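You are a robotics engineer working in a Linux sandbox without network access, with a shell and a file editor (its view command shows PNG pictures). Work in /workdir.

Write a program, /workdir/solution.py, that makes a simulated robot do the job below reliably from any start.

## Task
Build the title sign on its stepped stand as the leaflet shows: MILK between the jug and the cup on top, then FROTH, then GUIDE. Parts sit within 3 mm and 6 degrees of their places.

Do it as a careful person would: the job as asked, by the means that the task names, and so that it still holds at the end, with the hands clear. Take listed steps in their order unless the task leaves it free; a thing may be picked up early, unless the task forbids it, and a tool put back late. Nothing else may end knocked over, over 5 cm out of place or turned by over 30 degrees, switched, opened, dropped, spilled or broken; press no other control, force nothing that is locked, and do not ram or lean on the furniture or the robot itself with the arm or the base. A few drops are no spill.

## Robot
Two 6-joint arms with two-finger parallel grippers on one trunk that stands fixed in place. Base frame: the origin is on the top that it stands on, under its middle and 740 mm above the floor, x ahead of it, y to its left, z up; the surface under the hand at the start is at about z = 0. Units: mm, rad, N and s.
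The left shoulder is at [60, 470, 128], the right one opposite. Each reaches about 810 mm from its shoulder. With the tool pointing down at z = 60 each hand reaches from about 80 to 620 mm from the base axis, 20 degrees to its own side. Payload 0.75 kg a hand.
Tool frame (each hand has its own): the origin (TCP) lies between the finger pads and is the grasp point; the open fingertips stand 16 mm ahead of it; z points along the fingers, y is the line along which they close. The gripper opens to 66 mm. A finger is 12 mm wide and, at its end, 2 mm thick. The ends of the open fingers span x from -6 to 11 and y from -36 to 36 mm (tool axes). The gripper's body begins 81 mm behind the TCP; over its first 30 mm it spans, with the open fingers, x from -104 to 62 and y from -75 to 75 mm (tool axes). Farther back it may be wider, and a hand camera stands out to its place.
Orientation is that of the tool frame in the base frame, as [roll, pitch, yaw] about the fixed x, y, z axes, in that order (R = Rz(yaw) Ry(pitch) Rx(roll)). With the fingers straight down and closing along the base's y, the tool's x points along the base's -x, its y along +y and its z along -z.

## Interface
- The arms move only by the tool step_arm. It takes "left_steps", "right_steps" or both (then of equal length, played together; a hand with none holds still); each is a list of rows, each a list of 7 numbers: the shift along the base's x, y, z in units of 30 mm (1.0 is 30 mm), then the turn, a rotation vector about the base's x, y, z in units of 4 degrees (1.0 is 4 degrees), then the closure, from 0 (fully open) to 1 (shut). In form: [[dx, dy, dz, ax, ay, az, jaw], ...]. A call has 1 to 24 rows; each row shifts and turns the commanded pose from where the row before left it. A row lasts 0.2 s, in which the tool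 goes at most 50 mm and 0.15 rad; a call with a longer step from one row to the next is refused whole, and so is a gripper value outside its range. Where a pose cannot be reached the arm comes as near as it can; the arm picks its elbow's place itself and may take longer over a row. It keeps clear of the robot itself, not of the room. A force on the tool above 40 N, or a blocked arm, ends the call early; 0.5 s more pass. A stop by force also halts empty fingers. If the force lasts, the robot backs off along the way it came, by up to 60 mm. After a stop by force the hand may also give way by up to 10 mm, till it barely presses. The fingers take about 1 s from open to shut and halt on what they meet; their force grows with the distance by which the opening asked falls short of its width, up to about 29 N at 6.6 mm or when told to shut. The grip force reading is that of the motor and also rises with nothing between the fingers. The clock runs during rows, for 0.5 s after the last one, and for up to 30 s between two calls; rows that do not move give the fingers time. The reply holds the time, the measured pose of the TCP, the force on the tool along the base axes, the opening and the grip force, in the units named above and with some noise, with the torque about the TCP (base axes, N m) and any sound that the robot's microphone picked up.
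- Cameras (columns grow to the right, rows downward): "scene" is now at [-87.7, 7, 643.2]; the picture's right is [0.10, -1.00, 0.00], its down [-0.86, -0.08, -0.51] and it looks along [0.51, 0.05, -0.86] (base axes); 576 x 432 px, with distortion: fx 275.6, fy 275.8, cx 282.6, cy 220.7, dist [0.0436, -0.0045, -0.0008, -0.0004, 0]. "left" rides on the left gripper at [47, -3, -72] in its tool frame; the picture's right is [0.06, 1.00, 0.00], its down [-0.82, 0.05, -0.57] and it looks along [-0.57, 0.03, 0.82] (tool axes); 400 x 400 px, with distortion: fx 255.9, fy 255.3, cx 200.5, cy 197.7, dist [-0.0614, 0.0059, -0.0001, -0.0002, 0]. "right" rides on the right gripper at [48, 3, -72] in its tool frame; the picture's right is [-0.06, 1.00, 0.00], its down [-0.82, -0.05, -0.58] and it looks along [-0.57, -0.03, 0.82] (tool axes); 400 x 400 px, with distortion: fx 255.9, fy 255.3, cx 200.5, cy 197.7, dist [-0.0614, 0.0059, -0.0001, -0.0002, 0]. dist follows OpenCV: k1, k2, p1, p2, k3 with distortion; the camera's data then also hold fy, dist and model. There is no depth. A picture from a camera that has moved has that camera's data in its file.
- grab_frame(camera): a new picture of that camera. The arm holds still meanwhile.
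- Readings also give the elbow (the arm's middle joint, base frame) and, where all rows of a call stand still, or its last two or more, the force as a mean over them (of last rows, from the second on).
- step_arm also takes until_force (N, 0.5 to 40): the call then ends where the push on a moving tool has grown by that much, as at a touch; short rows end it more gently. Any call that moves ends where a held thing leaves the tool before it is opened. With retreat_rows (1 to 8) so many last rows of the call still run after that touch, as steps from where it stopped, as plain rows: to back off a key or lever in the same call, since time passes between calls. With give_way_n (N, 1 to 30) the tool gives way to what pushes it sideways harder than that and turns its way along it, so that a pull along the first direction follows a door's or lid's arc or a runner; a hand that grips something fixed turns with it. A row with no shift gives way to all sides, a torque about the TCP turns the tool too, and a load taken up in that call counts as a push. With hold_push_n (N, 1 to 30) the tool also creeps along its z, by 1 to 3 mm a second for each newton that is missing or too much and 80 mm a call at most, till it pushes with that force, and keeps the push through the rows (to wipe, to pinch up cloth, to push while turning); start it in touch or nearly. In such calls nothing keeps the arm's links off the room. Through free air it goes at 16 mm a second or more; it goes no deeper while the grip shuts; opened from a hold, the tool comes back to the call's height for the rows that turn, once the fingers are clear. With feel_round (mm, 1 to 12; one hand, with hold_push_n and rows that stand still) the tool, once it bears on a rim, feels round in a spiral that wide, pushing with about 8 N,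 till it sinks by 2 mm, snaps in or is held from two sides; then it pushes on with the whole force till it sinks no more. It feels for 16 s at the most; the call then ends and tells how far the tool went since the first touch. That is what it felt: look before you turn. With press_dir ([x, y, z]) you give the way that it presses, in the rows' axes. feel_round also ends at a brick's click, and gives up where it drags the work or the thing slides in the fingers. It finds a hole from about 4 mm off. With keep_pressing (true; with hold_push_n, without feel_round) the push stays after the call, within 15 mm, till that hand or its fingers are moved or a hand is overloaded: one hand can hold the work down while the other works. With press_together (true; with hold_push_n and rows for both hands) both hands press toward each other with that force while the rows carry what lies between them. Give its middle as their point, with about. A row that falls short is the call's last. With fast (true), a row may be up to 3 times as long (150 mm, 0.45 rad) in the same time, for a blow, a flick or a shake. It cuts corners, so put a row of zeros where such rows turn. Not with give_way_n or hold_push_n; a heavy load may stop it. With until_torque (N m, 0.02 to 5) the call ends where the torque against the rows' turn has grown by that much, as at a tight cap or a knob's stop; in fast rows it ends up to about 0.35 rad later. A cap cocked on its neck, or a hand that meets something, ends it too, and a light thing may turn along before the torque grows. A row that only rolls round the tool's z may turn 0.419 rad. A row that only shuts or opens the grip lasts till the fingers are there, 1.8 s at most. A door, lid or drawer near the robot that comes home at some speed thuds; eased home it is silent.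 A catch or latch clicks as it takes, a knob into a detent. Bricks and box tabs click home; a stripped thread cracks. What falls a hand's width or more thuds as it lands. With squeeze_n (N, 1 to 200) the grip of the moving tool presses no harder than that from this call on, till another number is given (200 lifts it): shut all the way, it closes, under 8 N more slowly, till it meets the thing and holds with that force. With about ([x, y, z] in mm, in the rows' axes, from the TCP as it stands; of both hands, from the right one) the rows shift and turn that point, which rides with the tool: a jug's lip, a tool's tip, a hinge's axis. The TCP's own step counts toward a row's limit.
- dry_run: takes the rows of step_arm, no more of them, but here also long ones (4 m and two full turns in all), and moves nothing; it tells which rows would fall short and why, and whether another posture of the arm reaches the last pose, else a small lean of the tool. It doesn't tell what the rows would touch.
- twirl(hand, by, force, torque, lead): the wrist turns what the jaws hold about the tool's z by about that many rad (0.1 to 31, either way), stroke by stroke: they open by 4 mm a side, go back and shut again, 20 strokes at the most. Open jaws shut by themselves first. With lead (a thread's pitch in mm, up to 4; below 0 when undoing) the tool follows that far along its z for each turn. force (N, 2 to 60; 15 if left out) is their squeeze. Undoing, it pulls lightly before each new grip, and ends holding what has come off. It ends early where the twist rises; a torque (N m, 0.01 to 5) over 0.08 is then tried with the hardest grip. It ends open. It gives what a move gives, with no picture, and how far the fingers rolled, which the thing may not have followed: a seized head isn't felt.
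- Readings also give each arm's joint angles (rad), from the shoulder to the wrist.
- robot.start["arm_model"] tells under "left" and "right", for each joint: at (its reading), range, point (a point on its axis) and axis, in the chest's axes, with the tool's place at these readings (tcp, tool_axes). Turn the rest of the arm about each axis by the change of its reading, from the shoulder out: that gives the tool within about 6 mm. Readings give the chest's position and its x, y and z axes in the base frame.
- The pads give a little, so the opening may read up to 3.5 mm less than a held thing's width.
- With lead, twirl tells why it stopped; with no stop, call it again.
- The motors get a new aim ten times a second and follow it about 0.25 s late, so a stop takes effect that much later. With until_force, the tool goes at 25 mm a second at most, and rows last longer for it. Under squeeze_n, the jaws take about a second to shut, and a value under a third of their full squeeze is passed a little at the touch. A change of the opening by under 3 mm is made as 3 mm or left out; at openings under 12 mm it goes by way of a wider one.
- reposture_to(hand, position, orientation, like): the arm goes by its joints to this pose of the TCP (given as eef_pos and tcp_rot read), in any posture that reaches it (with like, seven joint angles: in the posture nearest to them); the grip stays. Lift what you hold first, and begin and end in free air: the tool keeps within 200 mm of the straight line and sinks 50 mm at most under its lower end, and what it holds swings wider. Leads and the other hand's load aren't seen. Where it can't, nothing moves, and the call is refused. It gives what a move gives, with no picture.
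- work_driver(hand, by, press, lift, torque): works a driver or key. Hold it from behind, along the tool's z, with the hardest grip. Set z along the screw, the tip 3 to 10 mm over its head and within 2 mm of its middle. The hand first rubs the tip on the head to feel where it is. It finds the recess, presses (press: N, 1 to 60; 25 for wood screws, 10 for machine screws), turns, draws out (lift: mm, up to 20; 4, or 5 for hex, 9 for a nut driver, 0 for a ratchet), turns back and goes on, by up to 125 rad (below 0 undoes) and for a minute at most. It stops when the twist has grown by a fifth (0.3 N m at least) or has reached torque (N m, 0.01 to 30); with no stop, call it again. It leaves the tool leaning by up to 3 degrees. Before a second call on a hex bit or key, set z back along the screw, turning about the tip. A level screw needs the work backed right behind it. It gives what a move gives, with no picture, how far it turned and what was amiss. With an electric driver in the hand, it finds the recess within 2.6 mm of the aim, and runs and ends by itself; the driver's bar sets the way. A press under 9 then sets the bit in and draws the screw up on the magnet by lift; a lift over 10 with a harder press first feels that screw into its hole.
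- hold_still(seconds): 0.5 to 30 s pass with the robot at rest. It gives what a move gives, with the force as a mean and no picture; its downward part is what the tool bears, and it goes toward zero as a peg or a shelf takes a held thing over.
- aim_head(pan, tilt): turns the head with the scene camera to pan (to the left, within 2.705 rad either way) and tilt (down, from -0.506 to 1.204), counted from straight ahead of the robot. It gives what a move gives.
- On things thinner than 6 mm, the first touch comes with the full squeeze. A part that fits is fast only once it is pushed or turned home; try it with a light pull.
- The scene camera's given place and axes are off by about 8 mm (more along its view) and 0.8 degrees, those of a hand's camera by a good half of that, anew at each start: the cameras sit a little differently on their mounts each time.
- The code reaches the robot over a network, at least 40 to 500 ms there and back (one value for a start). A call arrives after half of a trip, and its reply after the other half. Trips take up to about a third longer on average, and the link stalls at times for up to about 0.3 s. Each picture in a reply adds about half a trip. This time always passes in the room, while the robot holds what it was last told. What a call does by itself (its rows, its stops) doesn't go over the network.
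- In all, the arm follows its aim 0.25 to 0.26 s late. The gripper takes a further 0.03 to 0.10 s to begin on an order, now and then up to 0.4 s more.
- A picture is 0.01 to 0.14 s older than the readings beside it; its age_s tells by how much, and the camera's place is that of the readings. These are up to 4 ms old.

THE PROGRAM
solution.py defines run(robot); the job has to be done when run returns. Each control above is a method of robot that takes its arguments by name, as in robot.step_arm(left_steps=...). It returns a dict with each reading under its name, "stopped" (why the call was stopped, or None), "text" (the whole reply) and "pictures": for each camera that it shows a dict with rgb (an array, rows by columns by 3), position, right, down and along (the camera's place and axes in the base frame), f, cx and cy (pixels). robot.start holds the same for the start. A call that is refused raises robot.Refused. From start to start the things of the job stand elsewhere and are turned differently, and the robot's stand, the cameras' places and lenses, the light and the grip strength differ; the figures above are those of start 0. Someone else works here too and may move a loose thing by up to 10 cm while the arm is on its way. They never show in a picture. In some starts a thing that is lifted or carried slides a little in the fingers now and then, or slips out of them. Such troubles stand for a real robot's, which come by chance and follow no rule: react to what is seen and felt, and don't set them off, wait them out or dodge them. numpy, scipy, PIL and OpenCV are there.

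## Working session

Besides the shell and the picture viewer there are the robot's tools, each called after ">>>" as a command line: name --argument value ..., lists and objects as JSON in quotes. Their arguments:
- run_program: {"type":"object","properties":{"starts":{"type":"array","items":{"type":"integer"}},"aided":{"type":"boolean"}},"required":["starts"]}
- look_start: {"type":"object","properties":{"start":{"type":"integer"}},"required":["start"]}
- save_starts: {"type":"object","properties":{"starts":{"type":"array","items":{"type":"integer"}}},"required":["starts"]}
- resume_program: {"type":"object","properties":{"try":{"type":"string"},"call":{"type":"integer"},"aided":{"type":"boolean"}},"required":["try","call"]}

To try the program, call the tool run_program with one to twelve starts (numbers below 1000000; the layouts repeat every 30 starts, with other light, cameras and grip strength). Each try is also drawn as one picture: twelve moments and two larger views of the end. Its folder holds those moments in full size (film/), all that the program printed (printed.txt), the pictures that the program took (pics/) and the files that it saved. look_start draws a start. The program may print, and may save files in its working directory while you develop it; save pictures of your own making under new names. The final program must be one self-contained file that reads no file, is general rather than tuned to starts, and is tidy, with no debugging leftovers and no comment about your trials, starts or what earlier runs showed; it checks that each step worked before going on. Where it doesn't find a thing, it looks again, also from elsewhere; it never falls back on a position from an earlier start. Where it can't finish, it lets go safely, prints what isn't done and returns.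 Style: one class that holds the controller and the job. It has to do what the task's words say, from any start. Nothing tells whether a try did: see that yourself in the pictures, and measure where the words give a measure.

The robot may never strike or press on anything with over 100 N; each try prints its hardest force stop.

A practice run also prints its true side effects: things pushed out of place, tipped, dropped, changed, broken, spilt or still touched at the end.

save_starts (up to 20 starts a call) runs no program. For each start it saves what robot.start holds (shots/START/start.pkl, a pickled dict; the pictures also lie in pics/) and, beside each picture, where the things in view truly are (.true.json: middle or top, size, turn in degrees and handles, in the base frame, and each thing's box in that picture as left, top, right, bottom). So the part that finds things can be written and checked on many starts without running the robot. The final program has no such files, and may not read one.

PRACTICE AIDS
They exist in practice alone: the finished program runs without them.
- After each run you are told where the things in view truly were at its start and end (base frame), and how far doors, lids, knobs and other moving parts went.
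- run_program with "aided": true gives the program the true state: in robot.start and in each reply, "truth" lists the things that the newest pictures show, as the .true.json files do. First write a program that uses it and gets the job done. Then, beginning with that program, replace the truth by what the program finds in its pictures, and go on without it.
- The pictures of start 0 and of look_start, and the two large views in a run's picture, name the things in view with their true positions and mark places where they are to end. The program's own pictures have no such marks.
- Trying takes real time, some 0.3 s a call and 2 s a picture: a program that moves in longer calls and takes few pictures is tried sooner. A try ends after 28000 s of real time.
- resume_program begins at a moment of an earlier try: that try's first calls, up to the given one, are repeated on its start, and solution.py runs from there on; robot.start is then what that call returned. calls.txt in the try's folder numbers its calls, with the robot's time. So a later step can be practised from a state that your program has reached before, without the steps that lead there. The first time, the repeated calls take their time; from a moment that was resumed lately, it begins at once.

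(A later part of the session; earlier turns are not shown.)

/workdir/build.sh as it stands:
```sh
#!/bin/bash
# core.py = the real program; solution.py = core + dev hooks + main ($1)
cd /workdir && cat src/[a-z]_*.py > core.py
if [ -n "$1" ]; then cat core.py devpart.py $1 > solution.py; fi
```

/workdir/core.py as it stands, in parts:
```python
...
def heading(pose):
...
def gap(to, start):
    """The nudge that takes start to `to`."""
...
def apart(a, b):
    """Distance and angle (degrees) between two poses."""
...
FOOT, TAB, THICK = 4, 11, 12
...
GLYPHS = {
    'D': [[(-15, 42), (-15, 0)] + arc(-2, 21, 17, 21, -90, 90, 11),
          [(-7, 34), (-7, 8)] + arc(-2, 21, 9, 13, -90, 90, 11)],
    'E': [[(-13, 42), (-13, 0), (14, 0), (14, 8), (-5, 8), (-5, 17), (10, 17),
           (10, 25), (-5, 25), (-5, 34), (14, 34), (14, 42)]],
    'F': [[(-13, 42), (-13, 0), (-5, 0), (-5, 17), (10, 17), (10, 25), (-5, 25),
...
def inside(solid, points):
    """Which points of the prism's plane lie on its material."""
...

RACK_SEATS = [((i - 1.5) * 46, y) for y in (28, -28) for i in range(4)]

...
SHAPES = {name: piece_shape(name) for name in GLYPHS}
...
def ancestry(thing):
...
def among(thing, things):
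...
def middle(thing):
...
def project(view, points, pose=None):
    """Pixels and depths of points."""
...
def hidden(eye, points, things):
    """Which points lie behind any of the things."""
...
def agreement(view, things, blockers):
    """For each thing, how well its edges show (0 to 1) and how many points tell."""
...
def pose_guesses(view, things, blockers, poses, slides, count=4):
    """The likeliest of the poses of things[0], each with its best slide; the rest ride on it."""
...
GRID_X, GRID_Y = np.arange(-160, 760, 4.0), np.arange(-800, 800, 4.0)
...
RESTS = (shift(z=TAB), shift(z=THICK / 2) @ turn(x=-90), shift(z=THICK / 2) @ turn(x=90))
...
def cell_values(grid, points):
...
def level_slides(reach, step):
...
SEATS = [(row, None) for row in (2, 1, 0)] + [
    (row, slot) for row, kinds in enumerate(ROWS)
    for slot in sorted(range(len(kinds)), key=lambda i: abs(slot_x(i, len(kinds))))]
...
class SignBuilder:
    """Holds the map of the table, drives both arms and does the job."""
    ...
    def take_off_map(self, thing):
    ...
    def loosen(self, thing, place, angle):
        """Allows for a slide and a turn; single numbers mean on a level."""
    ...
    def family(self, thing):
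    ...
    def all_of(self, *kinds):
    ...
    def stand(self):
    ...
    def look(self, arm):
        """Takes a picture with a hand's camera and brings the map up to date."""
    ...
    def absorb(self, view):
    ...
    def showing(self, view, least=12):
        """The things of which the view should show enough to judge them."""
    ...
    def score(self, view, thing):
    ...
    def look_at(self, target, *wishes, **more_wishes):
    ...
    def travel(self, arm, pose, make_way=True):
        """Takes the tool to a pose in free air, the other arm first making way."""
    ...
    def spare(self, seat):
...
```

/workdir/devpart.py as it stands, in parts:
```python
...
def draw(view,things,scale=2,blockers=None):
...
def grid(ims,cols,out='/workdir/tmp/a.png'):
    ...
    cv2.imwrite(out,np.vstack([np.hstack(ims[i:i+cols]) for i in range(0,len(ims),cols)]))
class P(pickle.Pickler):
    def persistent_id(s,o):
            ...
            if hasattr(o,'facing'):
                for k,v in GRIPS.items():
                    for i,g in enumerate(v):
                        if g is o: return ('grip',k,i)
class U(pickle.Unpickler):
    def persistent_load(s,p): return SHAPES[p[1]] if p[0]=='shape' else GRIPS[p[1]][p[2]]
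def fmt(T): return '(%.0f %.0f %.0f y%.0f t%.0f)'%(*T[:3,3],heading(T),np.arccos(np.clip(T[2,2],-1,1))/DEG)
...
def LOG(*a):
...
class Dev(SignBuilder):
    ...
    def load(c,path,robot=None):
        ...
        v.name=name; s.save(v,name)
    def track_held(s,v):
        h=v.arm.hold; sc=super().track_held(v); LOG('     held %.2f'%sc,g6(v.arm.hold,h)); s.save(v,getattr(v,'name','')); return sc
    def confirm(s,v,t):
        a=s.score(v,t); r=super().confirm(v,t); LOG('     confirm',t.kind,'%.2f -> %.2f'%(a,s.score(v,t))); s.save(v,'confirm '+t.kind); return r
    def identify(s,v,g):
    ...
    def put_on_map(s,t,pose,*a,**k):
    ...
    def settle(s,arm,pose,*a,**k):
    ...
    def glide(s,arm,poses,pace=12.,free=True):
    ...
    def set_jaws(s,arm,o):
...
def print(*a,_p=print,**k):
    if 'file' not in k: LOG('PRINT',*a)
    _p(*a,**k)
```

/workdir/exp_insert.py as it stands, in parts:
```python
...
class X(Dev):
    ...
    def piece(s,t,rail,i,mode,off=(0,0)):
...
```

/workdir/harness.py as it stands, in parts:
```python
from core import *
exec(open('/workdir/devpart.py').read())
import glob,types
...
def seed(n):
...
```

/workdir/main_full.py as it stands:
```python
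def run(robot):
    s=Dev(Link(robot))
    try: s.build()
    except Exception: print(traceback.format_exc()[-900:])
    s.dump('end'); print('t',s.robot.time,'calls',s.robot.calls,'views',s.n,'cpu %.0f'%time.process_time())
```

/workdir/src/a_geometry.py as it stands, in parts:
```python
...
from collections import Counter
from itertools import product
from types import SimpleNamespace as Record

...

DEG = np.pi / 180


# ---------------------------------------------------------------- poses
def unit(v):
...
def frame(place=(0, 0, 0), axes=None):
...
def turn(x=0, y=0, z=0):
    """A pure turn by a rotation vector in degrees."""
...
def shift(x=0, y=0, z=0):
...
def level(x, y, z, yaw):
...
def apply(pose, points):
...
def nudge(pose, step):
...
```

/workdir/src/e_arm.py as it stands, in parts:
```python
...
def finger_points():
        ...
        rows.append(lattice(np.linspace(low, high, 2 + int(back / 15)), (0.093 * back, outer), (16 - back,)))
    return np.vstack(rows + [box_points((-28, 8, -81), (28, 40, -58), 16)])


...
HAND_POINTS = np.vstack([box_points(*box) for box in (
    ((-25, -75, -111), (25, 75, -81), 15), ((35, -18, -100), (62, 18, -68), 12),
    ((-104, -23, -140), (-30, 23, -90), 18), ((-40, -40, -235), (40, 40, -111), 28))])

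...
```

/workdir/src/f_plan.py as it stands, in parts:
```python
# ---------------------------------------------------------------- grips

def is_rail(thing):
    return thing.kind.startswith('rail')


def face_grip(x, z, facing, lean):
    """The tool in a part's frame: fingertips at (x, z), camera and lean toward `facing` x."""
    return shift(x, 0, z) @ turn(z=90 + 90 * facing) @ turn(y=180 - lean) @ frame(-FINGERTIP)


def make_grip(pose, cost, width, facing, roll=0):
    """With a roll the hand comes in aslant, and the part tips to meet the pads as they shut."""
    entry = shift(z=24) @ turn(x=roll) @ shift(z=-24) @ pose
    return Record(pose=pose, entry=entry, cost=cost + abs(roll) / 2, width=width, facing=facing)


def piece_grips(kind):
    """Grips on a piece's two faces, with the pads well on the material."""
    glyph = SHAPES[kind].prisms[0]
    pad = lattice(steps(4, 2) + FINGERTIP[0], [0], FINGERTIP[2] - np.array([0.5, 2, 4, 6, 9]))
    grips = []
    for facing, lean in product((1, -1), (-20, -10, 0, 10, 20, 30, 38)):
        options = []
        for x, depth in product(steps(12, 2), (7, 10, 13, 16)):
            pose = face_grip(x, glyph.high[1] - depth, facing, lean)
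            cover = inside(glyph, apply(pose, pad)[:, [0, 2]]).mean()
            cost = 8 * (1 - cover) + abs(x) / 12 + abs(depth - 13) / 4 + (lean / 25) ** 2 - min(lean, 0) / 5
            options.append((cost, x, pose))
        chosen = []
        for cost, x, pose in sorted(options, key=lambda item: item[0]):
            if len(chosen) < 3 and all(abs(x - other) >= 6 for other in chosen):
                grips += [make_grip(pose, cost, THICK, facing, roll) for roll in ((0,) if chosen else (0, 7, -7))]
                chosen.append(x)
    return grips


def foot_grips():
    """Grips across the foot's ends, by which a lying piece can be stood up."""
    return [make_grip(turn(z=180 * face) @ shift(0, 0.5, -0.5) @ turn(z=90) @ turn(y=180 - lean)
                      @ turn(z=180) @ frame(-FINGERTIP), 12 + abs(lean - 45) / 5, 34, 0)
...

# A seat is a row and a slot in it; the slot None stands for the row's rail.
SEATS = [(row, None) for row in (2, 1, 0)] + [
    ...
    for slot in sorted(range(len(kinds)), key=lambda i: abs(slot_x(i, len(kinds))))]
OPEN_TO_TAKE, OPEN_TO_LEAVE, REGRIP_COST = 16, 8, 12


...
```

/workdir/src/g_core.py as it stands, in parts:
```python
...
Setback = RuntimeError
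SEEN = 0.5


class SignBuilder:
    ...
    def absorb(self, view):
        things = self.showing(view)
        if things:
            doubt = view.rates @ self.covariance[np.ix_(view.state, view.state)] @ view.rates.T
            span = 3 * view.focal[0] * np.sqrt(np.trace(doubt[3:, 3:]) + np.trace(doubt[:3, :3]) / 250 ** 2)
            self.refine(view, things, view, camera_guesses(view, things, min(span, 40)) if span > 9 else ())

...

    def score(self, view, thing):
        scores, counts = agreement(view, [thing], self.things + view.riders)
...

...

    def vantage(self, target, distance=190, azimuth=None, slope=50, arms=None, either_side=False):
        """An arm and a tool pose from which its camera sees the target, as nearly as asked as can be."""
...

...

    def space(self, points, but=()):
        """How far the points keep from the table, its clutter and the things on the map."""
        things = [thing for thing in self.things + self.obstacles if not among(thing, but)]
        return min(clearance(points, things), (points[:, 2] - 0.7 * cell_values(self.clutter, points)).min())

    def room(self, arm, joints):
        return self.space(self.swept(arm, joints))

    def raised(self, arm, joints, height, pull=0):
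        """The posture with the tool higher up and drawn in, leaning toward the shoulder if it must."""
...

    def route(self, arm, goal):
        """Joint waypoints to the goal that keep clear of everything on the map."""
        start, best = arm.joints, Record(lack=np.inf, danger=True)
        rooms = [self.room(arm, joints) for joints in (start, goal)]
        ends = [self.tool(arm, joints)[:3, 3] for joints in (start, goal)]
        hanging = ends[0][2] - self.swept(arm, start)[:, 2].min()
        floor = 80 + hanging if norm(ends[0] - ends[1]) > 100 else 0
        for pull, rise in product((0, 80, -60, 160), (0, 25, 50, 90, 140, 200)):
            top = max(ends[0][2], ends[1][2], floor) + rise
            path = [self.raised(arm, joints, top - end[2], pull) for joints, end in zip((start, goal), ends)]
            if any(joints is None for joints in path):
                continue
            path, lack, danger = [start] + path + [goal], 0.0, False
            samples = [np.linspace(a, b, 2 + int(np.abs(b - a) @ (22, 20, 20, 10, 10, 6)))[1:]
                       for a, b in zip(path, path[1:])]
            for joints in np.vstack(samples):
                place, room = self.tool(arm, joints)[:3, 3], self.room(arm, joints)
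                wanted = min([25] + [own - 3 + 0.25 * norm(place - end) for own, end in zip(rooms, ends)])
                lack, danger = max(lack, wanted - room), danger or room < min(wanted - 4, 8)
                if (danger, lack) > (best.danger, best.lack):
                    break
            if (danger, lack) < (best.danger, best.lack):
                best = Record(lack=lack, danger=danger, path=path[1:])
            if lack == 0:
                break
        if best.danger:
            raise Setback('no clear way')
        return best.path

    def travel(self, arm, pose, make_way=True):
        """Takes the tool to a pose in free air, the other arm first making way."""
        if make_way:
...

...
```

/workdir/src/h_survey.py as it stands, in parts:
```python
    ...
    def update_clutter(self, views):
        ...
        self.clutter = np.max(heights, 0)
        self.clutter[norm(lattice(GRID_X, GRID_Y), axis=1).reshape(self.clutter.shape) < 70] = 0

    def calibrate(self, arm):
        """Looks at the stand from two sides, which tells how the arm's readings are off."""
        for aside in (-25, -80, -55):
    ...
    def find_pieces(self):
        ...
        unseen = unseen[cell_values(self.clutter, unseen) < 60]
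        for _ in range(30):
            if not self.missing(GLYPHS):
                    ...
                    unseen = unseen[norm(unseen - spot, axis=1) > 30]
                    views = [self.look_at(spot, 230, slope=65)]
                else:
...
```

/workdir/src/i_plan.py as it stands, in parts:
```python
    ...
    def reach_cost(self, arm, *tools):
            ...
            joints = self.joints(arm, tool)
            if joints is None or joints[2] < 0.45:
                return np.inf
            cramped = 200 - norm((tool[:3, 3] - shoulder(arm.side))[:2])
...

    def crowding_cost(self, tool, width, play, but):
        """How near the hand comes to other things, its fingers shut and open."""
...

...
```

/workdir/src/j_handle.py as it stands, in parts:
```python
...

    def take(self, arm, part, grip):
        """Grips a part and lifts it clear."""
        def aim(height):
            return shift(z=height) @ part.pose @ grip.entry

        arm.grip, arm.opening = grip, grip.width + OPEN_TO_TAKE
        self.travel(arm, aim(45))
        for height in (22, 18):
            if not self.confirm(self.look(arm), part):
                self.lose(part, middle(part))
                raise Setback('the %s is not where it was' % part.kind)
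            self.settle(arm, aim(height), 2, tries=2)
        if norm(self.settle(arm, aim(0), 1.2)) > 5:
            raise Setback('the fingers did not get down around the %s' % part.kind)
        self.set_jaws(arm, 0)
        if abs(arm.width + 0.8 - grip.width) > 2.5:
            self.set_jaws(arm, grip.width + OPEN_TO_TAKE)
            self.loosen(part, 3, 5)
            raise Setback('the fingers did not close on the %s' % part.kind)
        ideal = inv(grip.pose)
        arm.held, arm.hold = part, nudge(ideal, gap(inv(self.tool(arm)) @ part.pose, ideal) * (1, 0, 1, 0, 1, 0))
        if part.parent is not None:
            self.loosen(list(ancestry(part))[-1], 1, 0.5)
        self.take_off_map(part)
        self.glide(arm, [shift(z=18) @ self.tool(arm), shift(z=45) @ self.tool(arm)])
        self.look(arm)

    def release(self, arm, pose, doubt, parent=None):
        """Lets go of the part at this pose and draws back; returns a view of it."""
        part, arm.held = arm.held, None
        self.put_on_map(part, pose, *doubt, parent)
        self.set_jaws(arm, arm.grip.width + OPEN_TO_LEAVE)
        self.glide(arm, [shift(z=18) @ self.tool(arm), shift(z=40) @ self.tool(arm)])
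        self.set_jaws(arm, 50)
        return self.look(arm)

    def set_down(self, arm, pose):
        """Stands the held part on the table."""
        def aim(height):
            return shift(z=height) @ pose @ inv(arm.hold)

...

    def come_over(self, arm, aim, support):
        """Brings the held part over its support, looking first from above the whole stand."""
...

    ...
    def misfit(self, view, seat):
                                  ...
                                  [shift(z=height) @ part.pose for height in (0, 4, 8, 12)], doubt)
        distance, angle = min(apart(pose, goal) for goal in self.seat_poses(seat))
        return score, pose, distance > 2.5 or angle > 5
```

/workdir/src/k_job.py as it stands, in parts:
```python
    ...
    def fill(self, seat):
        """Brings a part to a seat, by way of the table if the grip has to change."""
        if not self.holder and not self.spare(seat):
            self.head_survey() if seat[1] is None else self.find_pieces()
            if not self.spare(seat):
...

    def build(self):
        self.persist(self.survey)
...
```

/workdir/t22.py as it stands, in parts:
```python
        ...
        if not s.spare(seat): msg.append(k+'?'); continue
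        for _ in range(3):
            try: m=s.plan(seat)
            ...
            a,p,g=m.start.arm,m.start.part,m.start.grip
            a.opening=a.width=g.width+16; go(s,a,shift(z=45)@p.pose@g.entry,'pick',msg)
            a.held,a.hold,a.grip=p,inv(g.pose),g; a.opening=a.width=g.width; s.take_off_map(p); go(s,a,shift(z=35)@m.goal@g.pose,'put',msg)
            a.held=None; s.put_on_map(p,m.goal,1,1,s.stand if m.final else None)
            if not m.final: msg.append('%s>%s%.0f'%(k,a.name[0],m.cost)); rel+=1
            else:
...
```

```bash
cd /workdir && cat > t30.py <<'E'
from harness import *
os.chdir('/workdir/tmp')
ims=[]
for run,n,k in (('016_start0',225,'G'),('016_start11',234,'R')):
    s,v=Dev.load(f'/workdir/runs/{run}/v{n:03d}.pkl'); s.robot=types.SimpleNamespace(calls=0,time=0)
    for t in s.family(s.stand): s.loosen(t,0.3,0.1)
    SignBuilder.absorb(s,v); p=s.all_of(k)[0]
    print([(t.kind,round(s.score(v,t),2)) for t in s.showing(v)])
    u=project(v,middle(p)[None])[0][0]
    for th in ([],s.things):
        im=draw(v,th,4); c=((399-u)*4).astype(int); c=np.clip(c,330,1270); ims.append(im[c[1]-330:c[1]+330,c[0]-330:c[0]+330])
grid([cv2.resize(i,(520,520),interpolation=cv2.INTER_AREA) for i in ims],2)
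E
python t30.py
```

```text
[('stand', np.float64(0.75)), ('rack', np.float64(0.62)), ('E', np.float64(0.62)), ('F', np.float64(0.61)), ('I', np.float64(0.6)), ('K', np.float64(0.7)), ('rail5', np.float64(0.86)), ('rail5', np.float64(0.73)), ('rail6', np.float64(0.93)), ('I', np.float64(0.62)), ('U', np.float64(0.71)), ('G', np.float64(0.64))]
[('stand', np.float64(0.53)), ('rack', np.float64(0.68)), ('H', np.float64(0.71)), ('I', np.float64(0.73)), ('rail5', np.float64(0.9)), ('rail5', np.float64(0.81)), ('rail6', np.float64(0.55)), ('I', np.float64(0.8)), ('L', np.float64(0.77)), ('M', np.float64(0.49)), ('jug', np.float64(0.79)), ('R', np.float64(0.8))]
```

View /workdir/tmp/a.png

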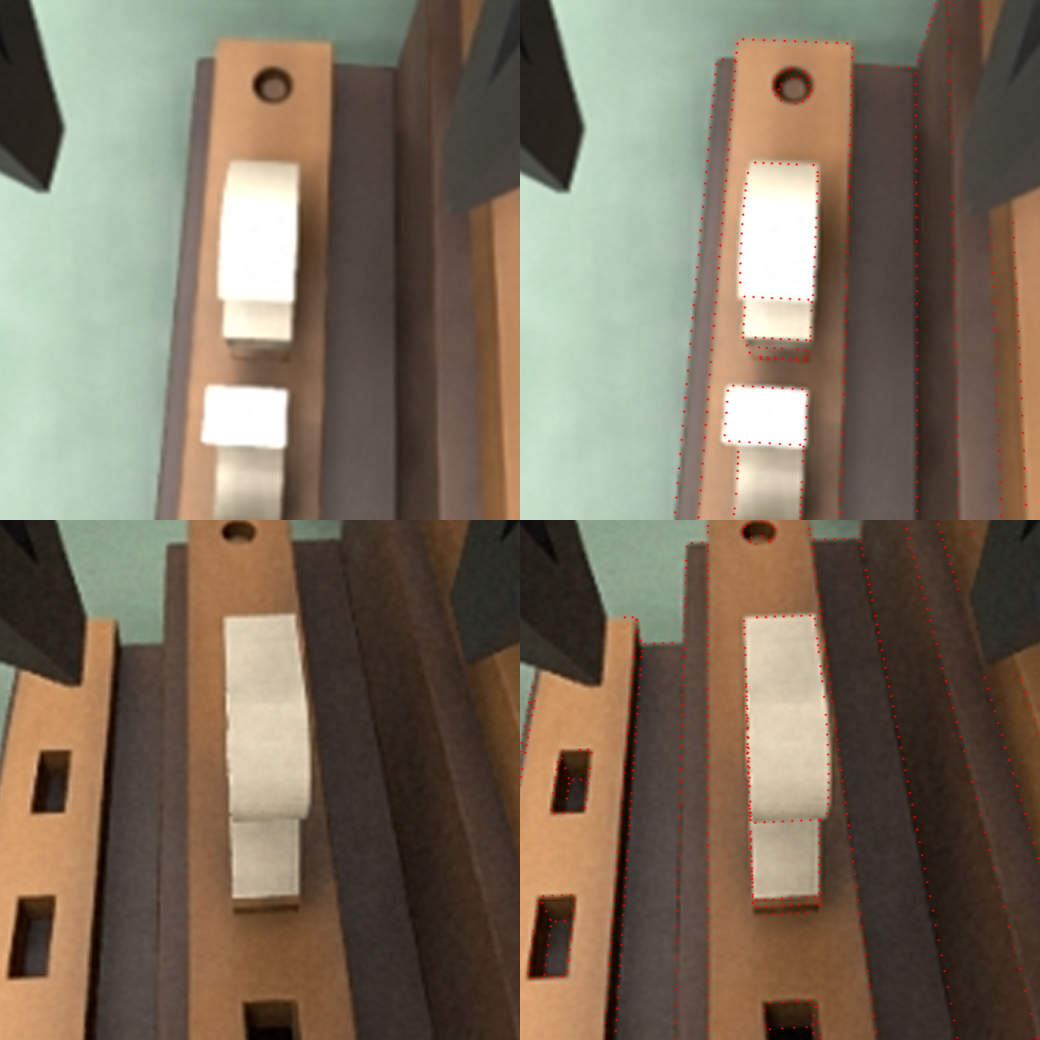

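```bash
cd /workdir && cp -r src tmp/src_016 && python - <<'E'
import re
def sub(f,a,b,n=1):
    s=open('src/'+f).read(); assert s.count(a)>=1,(f,a); open('src/'+f,'w').write(s.replace(a,b) if n==0 else s.replace(a,b,n))
sub('a_geometry.py',"from itertools import product\n","from functools import lru_cache\nfrom itertools import product\n")
sub('a_geometry.py',"DEG = np.pi / 180\n","DEG = np.pi / 180\nUP = np.array([0, 0, 1.0])\n")
sub('e_arm.py',"box_points((-28, 8, -81), (28, 40, -58), 16)","box_points((-28, 8, -81), (28, 30, -58), 16)")
sub('e_arm.py',"""    ((-25, -75, -111), (25, 75, -81), 15), ((35, -18, -100), (62, 18, -68), 12),
    ((-104, -23, -140), (-30, 23, -90), 18), ((-40, -40, -235), (40, 40, -111), 28))])""",
"""    ((-21, -79, -114), (21, 79, -77), 15), ((-29, -45, -114), (29, 45, -77), 20),
    ((35, -21, -104), (66, 21, -65), 14), ((-108, -27, -144), (-30, 27, -86), 18),
    ((-43, -43, -235), (43, 43, -111), 28))])""")
s=open('src/f_plan.py').read()
tail=s[s.index("# A seat is a row"):]
open('src/f_plan.py','w').write('''# ---------------------------------------------------------------- grips

OPEN_TO_TAKE, OPEN_TO_LEAVE = 16, 8
UNUSUAL, REGRIP_COST = 12, 12


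def is_rail(thing):
    return thing.kind.startswith('rail')


def face_grip(x, z, facing, lean):
    """The tool in a part's frame: fingertips at (x, z), camera and lean toward `facing` x."""
    return shift(x, 0, z) @ turn(z=90 + 90 * facing) @ turn(y=180 - lean) @ frame(-FINGERTIP)


def make_grip(pose, cost, width, facing=0, roll=0, play=OPEN_TO_TAKE):
    """With a roll the hand comes in aslant, and the part tips to meet the pads as they shut."""
    entry = shift(z=24) @ turn(x=roll) @ shift(z=-24) @ pose
    return Record(pose=pose, entry=entry, width=width, facing=facing, play=min(play, FULL_OPENING - width),
                  cost=cost + roll ** 2 / 14 + (OPEN_TO_TAKE - play) * 1.5)


def face_grips(kind):
    """Grips on a piece's two faces, with the pads well on the material."""
    glyph = SHAPES[kind].prisms[0]
    pad = lattice(steps(4, 2) + FINGERTIP[0], [0], FINGERTIP[2] - np.array([0.5, 2, 4, 6, 9]))
    grips = []
    for facing, lean in product((1, -1), (-45, -20, -10, 0, 10, 20, 30, 38, 50, 62)):
        options = []
        for x, depth in product(steps(12, 2), (7, 10, 13, 16)):
            pose = face_grip(x, glyph.high[1] - depth, facing, lean)
            cover = inside(glyph, apply(pose, pad)[:, [0, 2]]).mean()
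            cost = 8 * (1 - cover) + abs(x) / 12 + abs(depth - 13) / 4 + (lean / 25) ** 2 - min(lean, 0) / 5
            options.append((cost + UNUSUAL * (lean > 45), x, depth, pose))
        chosen = []
        for cost, x, depth, pose in sorted(options, key=lambda item: item[0]):
            if len(chosen) < 3 and all(abs(x - other) >= 6 for other in chosen):
                grips += [make_grip(pose, cost, THICK, facing, roll)
                          for roll in ((0,) if chosen else (0, 7, -7, 14, -14))]
                chosen.append(x)
        cost, _, _, pose = min((option for option in options if option[2] == 7), key=lambda item: item[0])
        grips += [make_grip(pose, cost, THICK, facing, roll, OPEN_TO_LEAVE) for roll in (0, 7, -7)]
    return grips


def edge_grips(kind):
    """Grips across a piece's width or height, from all round, where two edges stand opposite."""
    points, grips = SHAPES[kind].points, []
    for axes in (np.eye(4), turn(y=90)):
        across, _, along = apply(inv(axes), points).T
        chosen = []
        for spot in np.r_[FOOT / 2, np.arange(along.max() - 4, along.min() + 3, -1)]:
            near, wide = (across[np.abs(along - spot) < reach] for reach in (2, 5))
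            if np.ptp(wide) > np.ptp(near) + 0.6 or any(abs(spot - other) < 14 for other in chosen):
                continue
            chosen.append(spot)
            width = np.ptp(near)
            for lean, way in product(range(-180, 180, 15), (90, -90)):
                place = near.min() + width / 2, -2.5 * np.sin(lean * DEG) ** 3, spot - 2.5 * np.cos(lean * DEG)
                pose = axes @ frame(place) @ turn(x=-lean) @ turn(z=way) @ DOWN @ frame(-FINGERTIP)
                x, y, back = (apply(inv(pose), points) - FINGERTIP).T * [[1], [1], [-1]]
                if np.abs(y[(back > -2) & (np.abs(x) < 7 + 0.37 * back)]).max() < width / 2 + 1:
                    cost = UNUSUAL + 2 * (len(chosen) > 1) + abs(width - 34) / 4
                    grips += [make_grip(pose, cost, width, play=play) for play in (OPEN_TO_TAKE, OPEN_TO_LEAVE)]
    return grips


@lru_cache(maxsize=None)
def grips_for(kind):
    if kind in GLYPHS:
        return face_grips(kind) + edge_grips(kind)
    return [make_grip(face_grip(facing * offset, 7, facing, lean), (offset / 30) ** 2 + (lean / 22) ** 2, 28, facing)
            for facing, offset, lean in product((1, -1), (-60, -20, 0, 20, 40, 60, 90), (0, 10, 20, 30, 40))]


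def approach(grip, pose):
    """The side from which the hand comes to a part at this pose, and to which it leaves."""
    _, closing, fingers = (pose @ grip.pose)[:3, :3].T
    return unit(UP - closing * closing[2]) if grip.facing else -fingers


'''+tail.replace("OPEN_TO_TAKE, OPEN_TO_LEAVE, REGRIP_COST = 16, 8, 12\n",""))

# ---- core
sub('g_core.py',"""        things = self.showing(view)
        if things:
            doubt""","""        things = self.showing(view)
        if things:
            for thing in things:
                self.loosen(thing, *CREEP)
            doubt""")
sub('g_core.py',"SEEN = 0.5\n","SEEN = 0.5\nCREEP = (0.3, 0.3, 0.12), (0.04, 0.04, 0.1)\n")
s=open('src/g_core.py').read()
a=s.index("    def score(self"); b=s.index("    def track_held")
s=s[:a]+'''    def score(self, view, *things):
        scores, counts = agreement(view, things, self.things + view.riders)
        return scores @ counts / (counts.sum() + 5)

    def confirm(self, view, thing):
        """Whether the view shows the thing where the map has it, or so near that it can be put right."""
        root = list(ancestry(thing))[-1]
        family = [root] + [member for member in self.family(root) if member is not root]
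        judged, needed = (family, SEEN - 0.12) if root.kind == 'stand' and thing.kind not in GLYPHS else ([thing], SEEN)
        if self.score(view, *judged) > SEEN + 0.1:
            return True
        others = [other for other in self.things + view.riders if not among(other, family)]
        swing = min(15, 900 / root.shape.radius)
        poses = [nudge(root.pose, np.r_[0, 0, 0, UP * yaw * DEG]) for yaw in steps(swing, swing / 5)]
        self.loosen(root, 4, swing / 3)
        self.refine(view, self.showing(view) or [thing], root,
                    pose_guesses(view, family, others, poses, level_slides(12, 1)))
        return self.score(view, *judged) > needed

'''+s[b:]
s=s.replace("def vantage(self, target, distance=190, azimuth=None, slope=50, arms=None, either_side=False):","def vantage(self, target, distance=190, azimuth=None, slope=50, arms=None, either_side=False, lowest=85):")
s=s.replace("""                if hidden(eye, probes, covers).sum() <= most_hidden and self.room(arm, joints) > 25 \\
                        and self.swept(arm, joints)[:, 2].min() > 85:""","""                if hidden(eye, probes, covers).sum() <= most_hidden and self.room(arm, joints).min() > 25 \\
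                        and self.swept(arm, joints)[:, 2].min() > lowest:""")
a=s.index("    def space(self"); b=s.index("    def raised")
s=s[:a]+'''    def space(self, points, but=()):
        """How far the points keep from the things on the map, and from the table and its clutter."""
        things = [thing for thing in self.things + self.obstacles if not among(thing, but)]
        return np.array([clearance(points, things), (points[:, 2] - 0.7 * cell_values(self.clutter, points)).min()])

    def room(self, arm, joints):
        return self.space(self.swept(arm, joints))

'''+s[b:]
a=s.index("    def route(self"); b=s.index("    def travel")
s=s[:a]+'''    def route(self, arm, goal):
        """Joint waypoints to the goal that keep clear of everything on the map."""
        start, best = arm.joints, Record(lack=np.inf, danger=np.inf)
        rooms = np.array([self.room(arm, joints) for joints in (start, goal)])
        ends = np.array([self.tool(arm, joints)[:3, 3] for joints in (start, goal)])
        hanging = ends[0, 2] - self.swept(arm, start)[:, 2].min()
        floor = 80 + hanging if norm(ends[0] - ends[1]) > 100 else 0
        for pull, rise in product((0, 80, -60, 160), (0, 25, 50, 90, 140, 200)):
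            top = max(*ends[:, 2], floor) + rise
            path = [self.raised(arm, joints, top - end[2], pull) for joints, end in zip((start, goal), ends)]
            if any(joints is None for joints in path):
                continue
            path, lack, danger = [start] + path + [goal], 0.0, 0.0
            samples = [np.linspace(a, b, 2 + int(np.abs(b - a) @ (22, 20, 20, 10, 10, 6)))[1:]
                       for a, b in zip(path, path[1:])]
            for joints in np.vstack(samples):
                away, room = norm(self.tool(arm, joints)[:3, 3] - ends, axis=1), self.room(arm, joints)
                wanted = (rooms - 3 + 0.25 * away[:, None]).min(0).clip(None, 25)
                wanted[1] = min(wanted[1], *rooms[away < 250, 1] - 3, 25)
                lack, danger = max(lack, *wanted - room), max(danger, *np.minimum(wanted - 4, 8) - room)
                if (danger, lack) > (best.danger, best.lack):
                    break
            if (danger, lack) < (best.danger, best.lack):
                best = Record(lack=lack, danger=danger, path=path[1:])
            if lack == 0:
                break
        if best.danger > 5:
            raise Setback('no clear way')
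        return best.path

'''+s[b:]
open('src/g_core.py','w').write(s)

s=open('src/i_plan.py').read()
a=s.index("    def crowding_cost")
s=s[:a]+'''    def crowding_cost(self, tool, width, play, way, but):
        """How near the hand comes to other things, its fingers shut and open, and on its way in."""
        shut, wide = (apply(tool, hand_points(width + extra)) for extra in (0, play))
        if way[2] < 0.98:
            wide = np.vstack([wide, wide + 20 * way, wide + 45 * way])
        room, clutter = self.space(wide, but)
        room = min(room, wide[:, 2].min())
        if room < -1:
            return np.inf
        return max(0, 5 - room) ** 2 / 2 + max(0, 1 - self.space(shut, but)[0]) + max(0, -clutter) / 2

    def resting_cost(self, arm, grip, part, pose):
        """The cost of a grip on a part that rests at this pose."""
        tool, way = pose @ (grip.entry if pose is part.pose else grip.pose), approach(grip, pose)
        if tool[2, 2] > -0.3 or way[2] < 0.45:
            return np.inf
        cost = self.reach_cost(arm, tool, shift(z=45) @ tool, frame(45 * way) @ tool)
        if cost < np.inf:
            cost += self.crowding_cost(tool, grip.width, grip.play, way, [part]) + 6 * (1 - way[2])
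        if cost < 30 and norm((tool[:3, 3] - shoulder(arm.side))[:2]) < 200:
            rows = self.rows(arm, [self.joints(arm, tool)])
            cost += 40 * ('fall short' in self.robot.dry_run(**{arm.name + '_steps': rows})['text'])
        return cost

    def seating_cost(self, arm, grip, part, pose):
        if not grip.facing:
            return np.inf
        tool, rail = pose @ grip.pose, is_rail(part)
        hover = shift(z=40) @ pose @ tipped(grip.facing, 0 if rail else 5) @ grip.pose
        cost = self.reach_cost(arm, tool, shift(z=40) @ tool, hover)
        if cost < np.inf:
            cost += self.crowding_cost(tool, grip.width, OPEN_TO_LEAVE, UP, [part] + [self.stand] * rail)
        return cost

    def free_spots(self, part, rests):
        """Poses in which the part could rest on bare table, with the cost of being hemmed in."""
        others = [thing for thing in self.things + self.obstacles if thing is not part]
        outline, spots = box_points(part.shape.low, part.shape.high, 14), []
        for x, y, yaw, rest in product(range(110, 420, 35), steps(315, 35), range(0, 360, 30), rests):
            pose = level(x, y, 0, yaw) @ rest
            points = apply(pose, outline)
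            if not cell_values(self.clutter, points).any():
                room = clearance(points, others)
                if room > 12:
                    spots.append((max(0, 50 - room) / 10 + np.hypot(x - 220, y) / 200, pose))
        return sorted(spots, key=lambda spot: spot[0])

    def ways(self, cost_of, choices, seat):
        """The feasible ones of the (arm, grip, part, pose) choices, the cheapest first."""
        found = []
        for arm, grip, part, pose in choices:
            cost = grip.cost + cost_of(arm, grip, part, pose)
            cost += 2 * self.failures[seat, arm.name, grip.facing] + 5 * self.failures[seat, arm.name, id(grip)]
            if cost < np.inf:
                found.append(Record(cost=cost, arm=arm, grip=grip, part=part, pose=pose))
        return sorted(found, key=lambda way: way.cost)

    def plan(self, seat):
        """The next move toward filling a seat: straight there, or to a spot for a better grip."""
        every, holder, best = grips_for(kind_for(seat)), self.holder, Record(cost=np.inf)
        parts = [holder.held] if holder else self.spare(seat)
        for grips in ([grip for grip in every if grip.cost < UNUSUAL], every):
            if best.cost < 2.5 * REGRIP_COST:
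                break
            if holder:
                starts = [Record(cost=holder.grip.cost, arm=holder, grip=holder.grip, part=holder.held)]
            else:
                starts = self.ways(self.resting_cost, [(arm, grip, part, part.pose) for arm, grip, part
                                                       in product(self.arms, grips, parts)], seat)
            ends = self.ways(self.seating_cost, product(self.arms, grips, parts[:1], self.seat_poses(seat)), seat)
            for start, end in product(starts, ends):
                cost = start.cost + end.cost - end.grip.cost
                if start.arm is end.arm and start.grip is end.grip and cost < best.cost:
                    best = Record(cost=cost, start=start, goal=end.pose, final=True)
            best = self.best_spot(starts, ends, rests_of(parts[0])[:1], best)
        if best.cost > 5 * REGRIP_COST and not is_rail(parts[0]):
            uprighting = [Record(cost=2.5 * REGRIP_COST, arm=arm, grip=grip, part=parts[0])
                          for arm, grip in product(self.arms, every) if stands_up(grip)]
            best = self.best_spot(starts, uprighting, RESTS[1:], best)
        if best.cost == np.inf:
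            raise Setback('no way to bring the %s to its place' % kind_for(seat))
        return best

    def best_spot(self, starts, ends, rests, best):
        """The cheapest move to the table from which one of the ends can follow, if it beats `best`."""
        def varied(ways):
            firsts = {}
            for way in ways:
                if any((rest @ way.grip.pose)[2, 2] < -0.45 for rest in rests):
                    firsts.setdefault((way.arm.name, *way.grip.pose[:3, :3].round(1).flat), way)
            return list(firsts.values())[:8]

        def cheapest(ways, pose, limit):
            found = np.inf, None
            for way in ways:
                if way.cost < min(found[0], limit):
                    cost = way.cost + self.resting_cost(way.arm, way.grip, way.part, pose)
                    found = min(found, (cost, way), key=lambda item: item[0])
            return found

        starts, ends = varied(starts), varied(ends)
        if not starts or not ends or best.cost < REGRIP_COST + starts[0].cost + ends[0].cost:
            return best
        for cost, pose in self.free_spots(starts[0].part, rests)[:400]:
            allowance = best.cost - REGRIP_COST - cost - 1
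            if allowance < starts[0].cost + ends[0].cost:
                break
            first, start = cheapest(starts, pose, allowance - ends[0].cost)
            second = cheapest(ends, pose, allowance - first)[0] if first < np.inf else np.inf
            if first + second < allowance:
                best = Record(cost=REGRIP_COST + cost + first + second, start=start, goal=pose, final=False)
        return best

'''
open('src/i_plan.py','w').write(s)
sub('f_plan.py',"def approach(grip",'''def stands_up(grip):
    """Whether the grip is on the foot's ends and suits both a lying and a standing piece."""
    return grip.cost < UNUSUAL + 1 and not grip.facing and abs(grip.pose[2, 2] + 0.7) < 0.1


def rests_of(part):
    return (np.eye(4),) if is_rail(part) else RESTS


def approach(grip''')
sub('h_survey.py',"""        self.clutter[norm(lattice(GRID_X, GRID_Y), axis=1).reshape(self.clutter.shape) < 70] = 0
""","""        self.clutter[norm(lattice(GRID_X, GRID_Y), axis=1).reshape(self.clutter.shape) < 70] = 0
        # Glass and thin things don't show, so the hands stay high out beyond the shoulders.
        self.clutter[np.ix_(GRID_X > 150, np.abs(GRID_Y) > 500)] = 260
""")
# dev
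s=open('devpart.py').read()
s=s.replace("""                for k,v in GRIPS.items():
                    for i,g in enumerate(v):
                        if g is o: return ('grip',k,i)""","""                if hasattr(o,'key'): return ('grip',)+o.key""")
s=s.replace("GRIPS[p[1]][p[2]]","grips_for(p[1])[p[2]]")
s=s.replace("class P(pickle","""_gf=grips_for
def grips_for(k):
    gs=_gf(k)
    if not hasattr(gs[0],'key'):
        for i,g in enumerate(gs): g.key=(k,i)
    return gs
class P(pickle""")
s=s.replace("a=s.score(v,t); r=super().confirm(v,t); LOG('     confirm',t.kind,'%.2f -> %.2f'%(a,s.score(v,t)))","F=s.family(s.stand) if among(s.stand,ancestry(t)) and t.kind not in GLYPHS else [t]; a=s.score(v,*F); r=super().confirm(v,t); LOG('     confirm',t.kind,'%.2f -> %.2f'%(a,s.score(v,*F)),'own %.2f'%s.score(v,t))")
open('devpart.py','w').write(s)
s=open('harness.py').read()
s=s.replace("exec(open('/workdir/devpart.py').read())","import core\nexec(open('/workdir/devpart.py').read())\ncore.grips_for=grips_for")
open('harness.py','w').write(s)
s=open('t22.py').read()
s=s.replace("a.opening=a.width=g.width+16; go(s,a,shift(z=45)@p.pose@g.entry","a.opening=a.width=g.width+g.play; go(s,a,frame(45*approach(g,p.pose))@p.pose@g.entry").replace("range(3)","range(4)").replace("'%s>%s%.0f'%(k,a.name[0],m.cost)","'%s>%s%.0f%s'%(k,a.name[0],m.cost,'' if g.facing else 'e')")
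open('t22.py','w').write(s)
E
./build.sh && python - <<'E'
from harness import *
for k in GLYPHS:
    t=time.time(); g=grips_for(k); e=[x for x in g if not x.facing]
    print(k,len(g),sum(x.cost<UNUSUAL for x in g),sum(map(stands_up,g)),'%.1fs'%(time.time()-t),dict(Counter((round(x.width),'xyz'[abs(x.pose[:3,1]).argmax()]) for x in e if x.cost<UNUSUAL+11.9)))
g=[x for x in grips_for('R') if stands_up(x)]
for x in g: print(apply(x.pose,FINGERTIP),x.pose[:3,2],x.pose[:3,0])
E
```

```text
D 548 70 4 0.1s {(34, 'x'): 48, (29, 'x'): 68, (56, 'z'): 10, (57, 'z'): 48}
E 476 70 4 0.1s {(34, 'x'): 48, (27, 'x'): 38, (23, 'x'): 4, (57, 'z'): 48}
F 484 70 4 0.1s {(34, 'x'): 48, (27, 'x'): 38, (23, 'x'): 8, (57, 'z'): 48}
G 460 70 4 0.1s {(34, 'x'): 48, (32, 'x'): 34, (57, 'z'): 48}
H 440 70 4 0.1s {(34, 'x'): 48, (30, 'x'): 72}
I 476 70 4 0.1s {(34, 'x'): 48, (18, 'x'): 38, (8, 'x'): 4, (57, 'z'): 48}
K 488 70 4 0.1s {(34, 'x'): 48, (57, 'z'): 96}
L 452 68 4 0.1s {(34, 'x'): 48, (8, 'x'): 68, (23, 'z'): 10}
M 680 70 4 0.1s {(34, 'x'): 144, (57, 'z'): 96}
O 460 70 4 0.1s {(34, 'x'): 48, (31, 'x'): 34, (57, 'z'): 48}
R 468 70 4 0.1s {(34, 'x'): 48, (29, 'x'): 38, (57, 'z'): 48}
T 484 70 4 0.1s {(34, 'x'): 48, (30, 'x'): 38, (8, 'x'): 8, (57, 'z'): 48}
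U 632 70 4 0.1s {(34, 'x'): 48, (30, 'x'): 72, (57, 'z'): 96}
jug 372 70 4 0.1s {(34, 'x'): 48, (31, 'x'): 8, (55, 'z'): 30}
cup 488 70 4 0.1s {(34, 'x'): 48, (33, 'x'): 48, (45, 'z'): 48}
[0.   0.88 0.23] [ 0.    0.71 -0.71] [-0.   -0.71 -0.71]
[0.   0.88 0.23] [ 0.    0.71 -0.71] [-0.    0.71  0.71]
[ 0.   -0.88  0.23] [ 0.   -0.71 -0.71] [-0.   -0.71  0.71]
[ 0.   -0.88  0.23] [ 0.   -0.71 -0.71] [-0.    0.71 -0.71]
```

```bash
cd /workdir && python - <<'E'
def sub(f,a,b):
    s=open('src/'+f).read(); assert s.count(a)==1,(f,a); open('src/'+f,'w').write(s.replace(a,b))
sub('i_plan.py',"[:400]","[:1000]")
s=open('src/j_handle.py').read()
a=s.index("    def take(self"); b=s.index("    def come_over")
s=s[:a]+'''    def take(self, arm, part, grip):
        """Grips a part and lifts it clear."""
        def aim(distance):
            return frame(distance * approach(grip, part.pose)) @ part.pose @ grip.entry

        arm.grip, arm.opening = grip, grip.width + grip.play
        self.travel(arm, aim(45))
        for distance in (22, 18):
            if not self.confirm(self.look(arm), part):
                self.lose(part, middle(part))
                raise Setback('the %s is not where it was' % part.kind)
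            self.settle(arm, aim(distance), 2, tries=2)
        if norm(self.settle(arm, aim(0), 1.2)) > 5:
            raise Setback('the fingers did not get down around the %s' % part.kind)
        self.set_jaws(arm, 0)
        if abs(arm.width + 0.8 - grip.width) > 2.5:
            self.set_jaws(arm, grip.width + grip.play)
            self.loosen(part, 3, 5)
            raise Setback('the fingers did not close on the %s' % part.kind)
        ideal = inv(grip.pose)
        arm.held, arm.hold = part, nudge(ideal, gap(inv(self.tool(arm)) @ part.pose, ideal) * (1, 0, 1, 0, 1, 0))
        if part.parent is not None:
            self.loosen(list(ancestry(part))[-1], 1, 0.5)
        self.take_off_map(part)
        self.glide(arm, [shift(z=18) @ self.tool(arm), shift(z=45) @ self.tool(arm)])
        self.look(arm)

    def release(self, arm, pose, doubt, parent=None):
        """Lets go of the part at this pose and draws back; returns a view of it."""
        part, arm.held = arm.held, None
        self.put_on_map(part, pose, *doubt, parent)
        self.set_jaws(arm, min(arm.grip.width + OPEN_TO_LEAVE, FULL_OPENING))
        self.glide(arm, [frame(distance * approach(arm.grip, pose)) @ self.tool(arm) for distance in (18, 40)])
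        self.set_jaws(arm, max(50, arm.opening))
        return self.look(arm)

    def set_down(self, arm, pose):
        """Puts the held part down on the table."""
        def aim(height):
            return shift(z=height) @ pose @ inv(arm.hold)

        def miss():
            return gap(self.tool(arm) @ arm.hold, pose)

        part = arm.held
        self.travel(arm, aim(30))
        self.look(arm)
        self.settle(arm, aim(8), 2, arm.hold[:3, 3], 3)
        for depth in (6, 10):
            self.glide(arm, [aim(-depth)], 3, False)
            if miss()[2] > 3 - depth:
                break
        if miss()[2] > 5:
            raise Setback('something is under the %s' % part.kind)
        view = self.release(arm, nudge(pose, miss() * (1, 1, 0, 0, 0, 1)), (2, 2))
        if not self.confirm(view, part):
            self.lose(part, middle(part))
            raise Setback('the %s did not stay as it was put down' % part.kind)

    def put_aside(self):
        """Frees the hand of what it holds, on a bare spot of the table."""
        arm = self.holder
        if arm is None:
            return
        spots = [pose for _, pose in self.free_spots(arm.held, rests_of(arm.held))]
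        ways = self.ways(self.resting_cost, [(arm, arm.grip, arm.held, pose) for pose in spots[:600:7]], None)
        if not ways:
            raise Setback('no room to put the %s down' % arm.held.kind)
        self.set_down(arm, ways[0].pose)

'''+s[b:]
s=s.replace("""        distance, angle = min(apart(pose, goal) for goal in self.seat_poses(seat))
        return score, pose, distance > 2.5 or angle > 5""","""        goal = min(self.seat_poses(seat), key=lambda goal: apart(goal, pose)[1])
        return score, pose, norm(gap(pose, goal) / np.r_[3, 3, 4.5, [6 * DEG] * 3]) > 1""")
open('src/j_handle.py','w').write(s)

s=open('src/k_job.py').read()
s=s.replace("""        if not self.holder and not self.spare(seat):
""","""        if self.holder and self.holder.held.kind != kind_for(seat):
            self.put_aside()
        if not self.holder and not self.spare(seat):
""")
a=s.index("    def build(self")
s=s[:a]+'''    def review(self):
        """Looks at the sign from the front with both hands; a piece that isn't right counts as not placed."""
        self.head_survey()
        views = []
        for arm, x in product(self.arms, (70, 0)):
            views.append(self.look_at(apply(self.stand.pose, (-x * arm.side, 0, 95)), 210,
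                                      heading(self.stand.pose) + 90 - 20 * arm.side, 42, [arm]))
        for seat in [seat for seat in self.placed if seat[1] is not None]:
            try:
                self.accept(seat, views)
            except Setback as setback:
                print('Setback:', setback)

    def build(self):
        if self.persist(self.survey):
            for _ in range(3):
                before = len(self.placed)
                for seat in SEATS:
                    if seat not in self.placed and (seat[1] is None or (seat[0], None) in self.placed):
                        self.persist(self.fill, seat)
                progress = len(self.placed) > before
                self.persist(self.put_aside, tries=3)
                self.persist(self.review, tries=2)
                if len(self.placed) == len(SEATS) or not progress:
                    break
        self.persist(self.park, *self.arms, tries=3)
        undone = [kind_for(seat) for seat in SEATS if seat not in self.placed]
        print('Not in place: ' + ', '.join(undone) if undone else 'The sign is built.')
'''
open('src/k_job.py','w').write(s)
sub('h_survey.py',"views = [self.look_at(spot, 230, slope=65)]","views = [self.look_at(spot, 280, slope=65, lowest=180)]")
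sub('h_survey.py',"for _ in range(30):","for _ in range(16):")
s=open('devpart.py').read()
s=s.replace("""    if 'file' not in k: LOG('PRINT',*a)
    _p(*a,**k)""","""    if 'file' not in k: LOG('PRINT',*a)
    if 'file' in k or not str(a[0]).startswith(('Setback','While')): _p(*a,**k)""")
open('devpart.py','w').write(s)
E
./build.sh main_full.py && (timeout 560 python t22.py 1 7 9 11 13 23 27 > tmp/p1.txt 2>&1 & timeout 560 python t22.py 4 12 24 0 2 3 5 > tmp/p2.txt 2>&1; wait; cat tmp/p1.txt tmp/p2.txt)
```

```text
1 22s relays 3 I>l15 cup? H>l17 E>l15
7 22s relays 3 I>l15 K>l15 cup? H>l17 D=l9 E=l15
9 19s relays 2 K>l15 cup? H>l17
11 19s relays 0 cup?
13 25s relays 4 I>l16 K>l15 cup? H>l17 D=l12 E>l16
23 41s relays 4 L=r18 jug>r16 cup? R>r65e R>r37e H>l17
27 23s relays 1 K>l16 [noway pick] [noway put] cup?
4 23s relays 3 I>l15 K>l15 jug=r17 cup? H>l17
12 26s relays 4 I>l15 K=r10 jug>r19 cup? H>l17 E>l15
24 25s relays 1 jug=r9 cup? R>r38e
0 24s relays 2 K>l16 jug>r13 cup?
2 23s relays 2 K>l17 jug>r13 cup?
3 19s relays 1 jug>r13 cup?
5 25s relays 4 I>l15 K>l15 H>l17 E>l15
```

```bash
cd /workdir && cat > t31.py <<'E'
from harness import *
os.chdir('/workdir/tmp')
n=int(sys.argv[1]); s,v=seed(n)
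def go(arm,pose,name):
    for o in s.arms:
        if o is not arm: o.joints=s.joints(o,shift(230,470*o.side,300)@DOWN)
    j=s.joints(arm,pose)
    try: s.route(arm,j)
    except Setback:
        print('noway',name,arm.name,arm.joints,j,s.tool(arm)[:3,3],pose[:3,3],s.room(arm,arm.joints),s.room(arm,j))
        for h in (0,25,50,90,140):
            print(h,s.raised(arm,arm.joints,h),s.raised(arm,j,h))
    arm.joints=j
for seat in SEATS:
    k=kind_for(seat)
    if not s.spare(seat): continue
    for _ in range(4):
        m=s.plan(seat); a,p,g=m.start.arm,m.start.part,m.start.grip
        a.opening=a.width=g.width+g.play; go(a,frame(45*approach(g,p.pose))@p.pose@g.entry,'pick '+k)
        a.held,a.hold,a.grip=p,inv(g.pose),g; a.opening=a.width=g.width; s.take_off_map(p); go(a,shift(z=35)@m.goal@g.pose,'put '+k)
        a.held=None; s.put_on_map(p,m.goal,1,1,s.stand if m.final else None)
        if m.final: s.placed[seat]=p; break
E
python t31.py 27
```

```text
noway pick jug left [-0.   -0.59  1.86 -0.    1.87 -0.  ] [ 1.64  0.94  0.47 -0.1   1.59  0.64] [230. 470. 300.] [  38.83 -132.12  105.78] [100. 284.] [25.82 88.58]
0 [-0.   -0.59  1.86 -0.    1.87 -0.  ] [ 1.64  0.88  0.6  -0.11  1.49  0.65]
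25 [-0.   -0.56  1.75 -0.    1.95 -0.  ] [ 1.64  0.84  0.59 -0.11  1.5   0.65]
50 [-0.   -0.53  1.64 -0.    2.03 -0.  ] [ 1.64  0.82  0.56 -0.11  1.52  0.64]
90 [-0.   -0.48  1.46 -0.    2.13 -0.  ] [ 1.64  0.77  0.51 -0.11  1.54  0.64]
140 [-0.   -0.49  1.27 -0.    2.12 -0.  ] [ 1.64  0.66  0.59 -0.12  1.44  0.65]
noway put jug left [ 1.64  0.94  0.47 -0.1   1.59  0.64] [ 0.76  0.63  0.71  0.12  1.67 -0.75] [  38.83 -132.12  105.78] [435.19  77.9  206.28] [25.82 45.5 ] [  7. 146.]
0 [ 1.64  0.88  0.6  -0.11  1.49  0.65] [ 0.76  0.63  0.71  0.12  1.67 -0.75]
25 [ 1.64  0.84  0.59 -0.11  1.5   0.65] [ 0.76  0.63  0.63  0.12  1.72 -0.75]
50 [ 1.64  0.82  0.56 -0.11  1.52  0.64] [ 0.76  0.58  0.63  0.13  1.69 -0.75]
90 [ 1.64  0.77  0.51 -0.11  1.54  0.64] [ 0.76  0.49  0.68  0.13  1.6  -0.76]
140 [ 1.64  0.66  0.59 -0.12  1.44  0.65] [ 0.76  0.45  0.61  0.14  1.57 -0.77]
```

```bash
cd /workdir && python - <<'E'
def sub(f,a,b):
    s=open('src/'+f).read(); assert s.count(a)==1,(f,a); open('src/'+f,'w').write(s.replace(a,b))
sub('i_plan.py',"""            if joints is None or joints[2] < 0.45:
""","""            behind_pole = tool[0, 3] < 110 and tool[1, 3] * arm.side < 0
            if joints is None or joints[2] < 0.45 or behind_pole:
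""")
E
./build.sh main_full.py && python t22.py 27
```

```text
27 25s relays 2 K>l16 jug>r13 cup?
```

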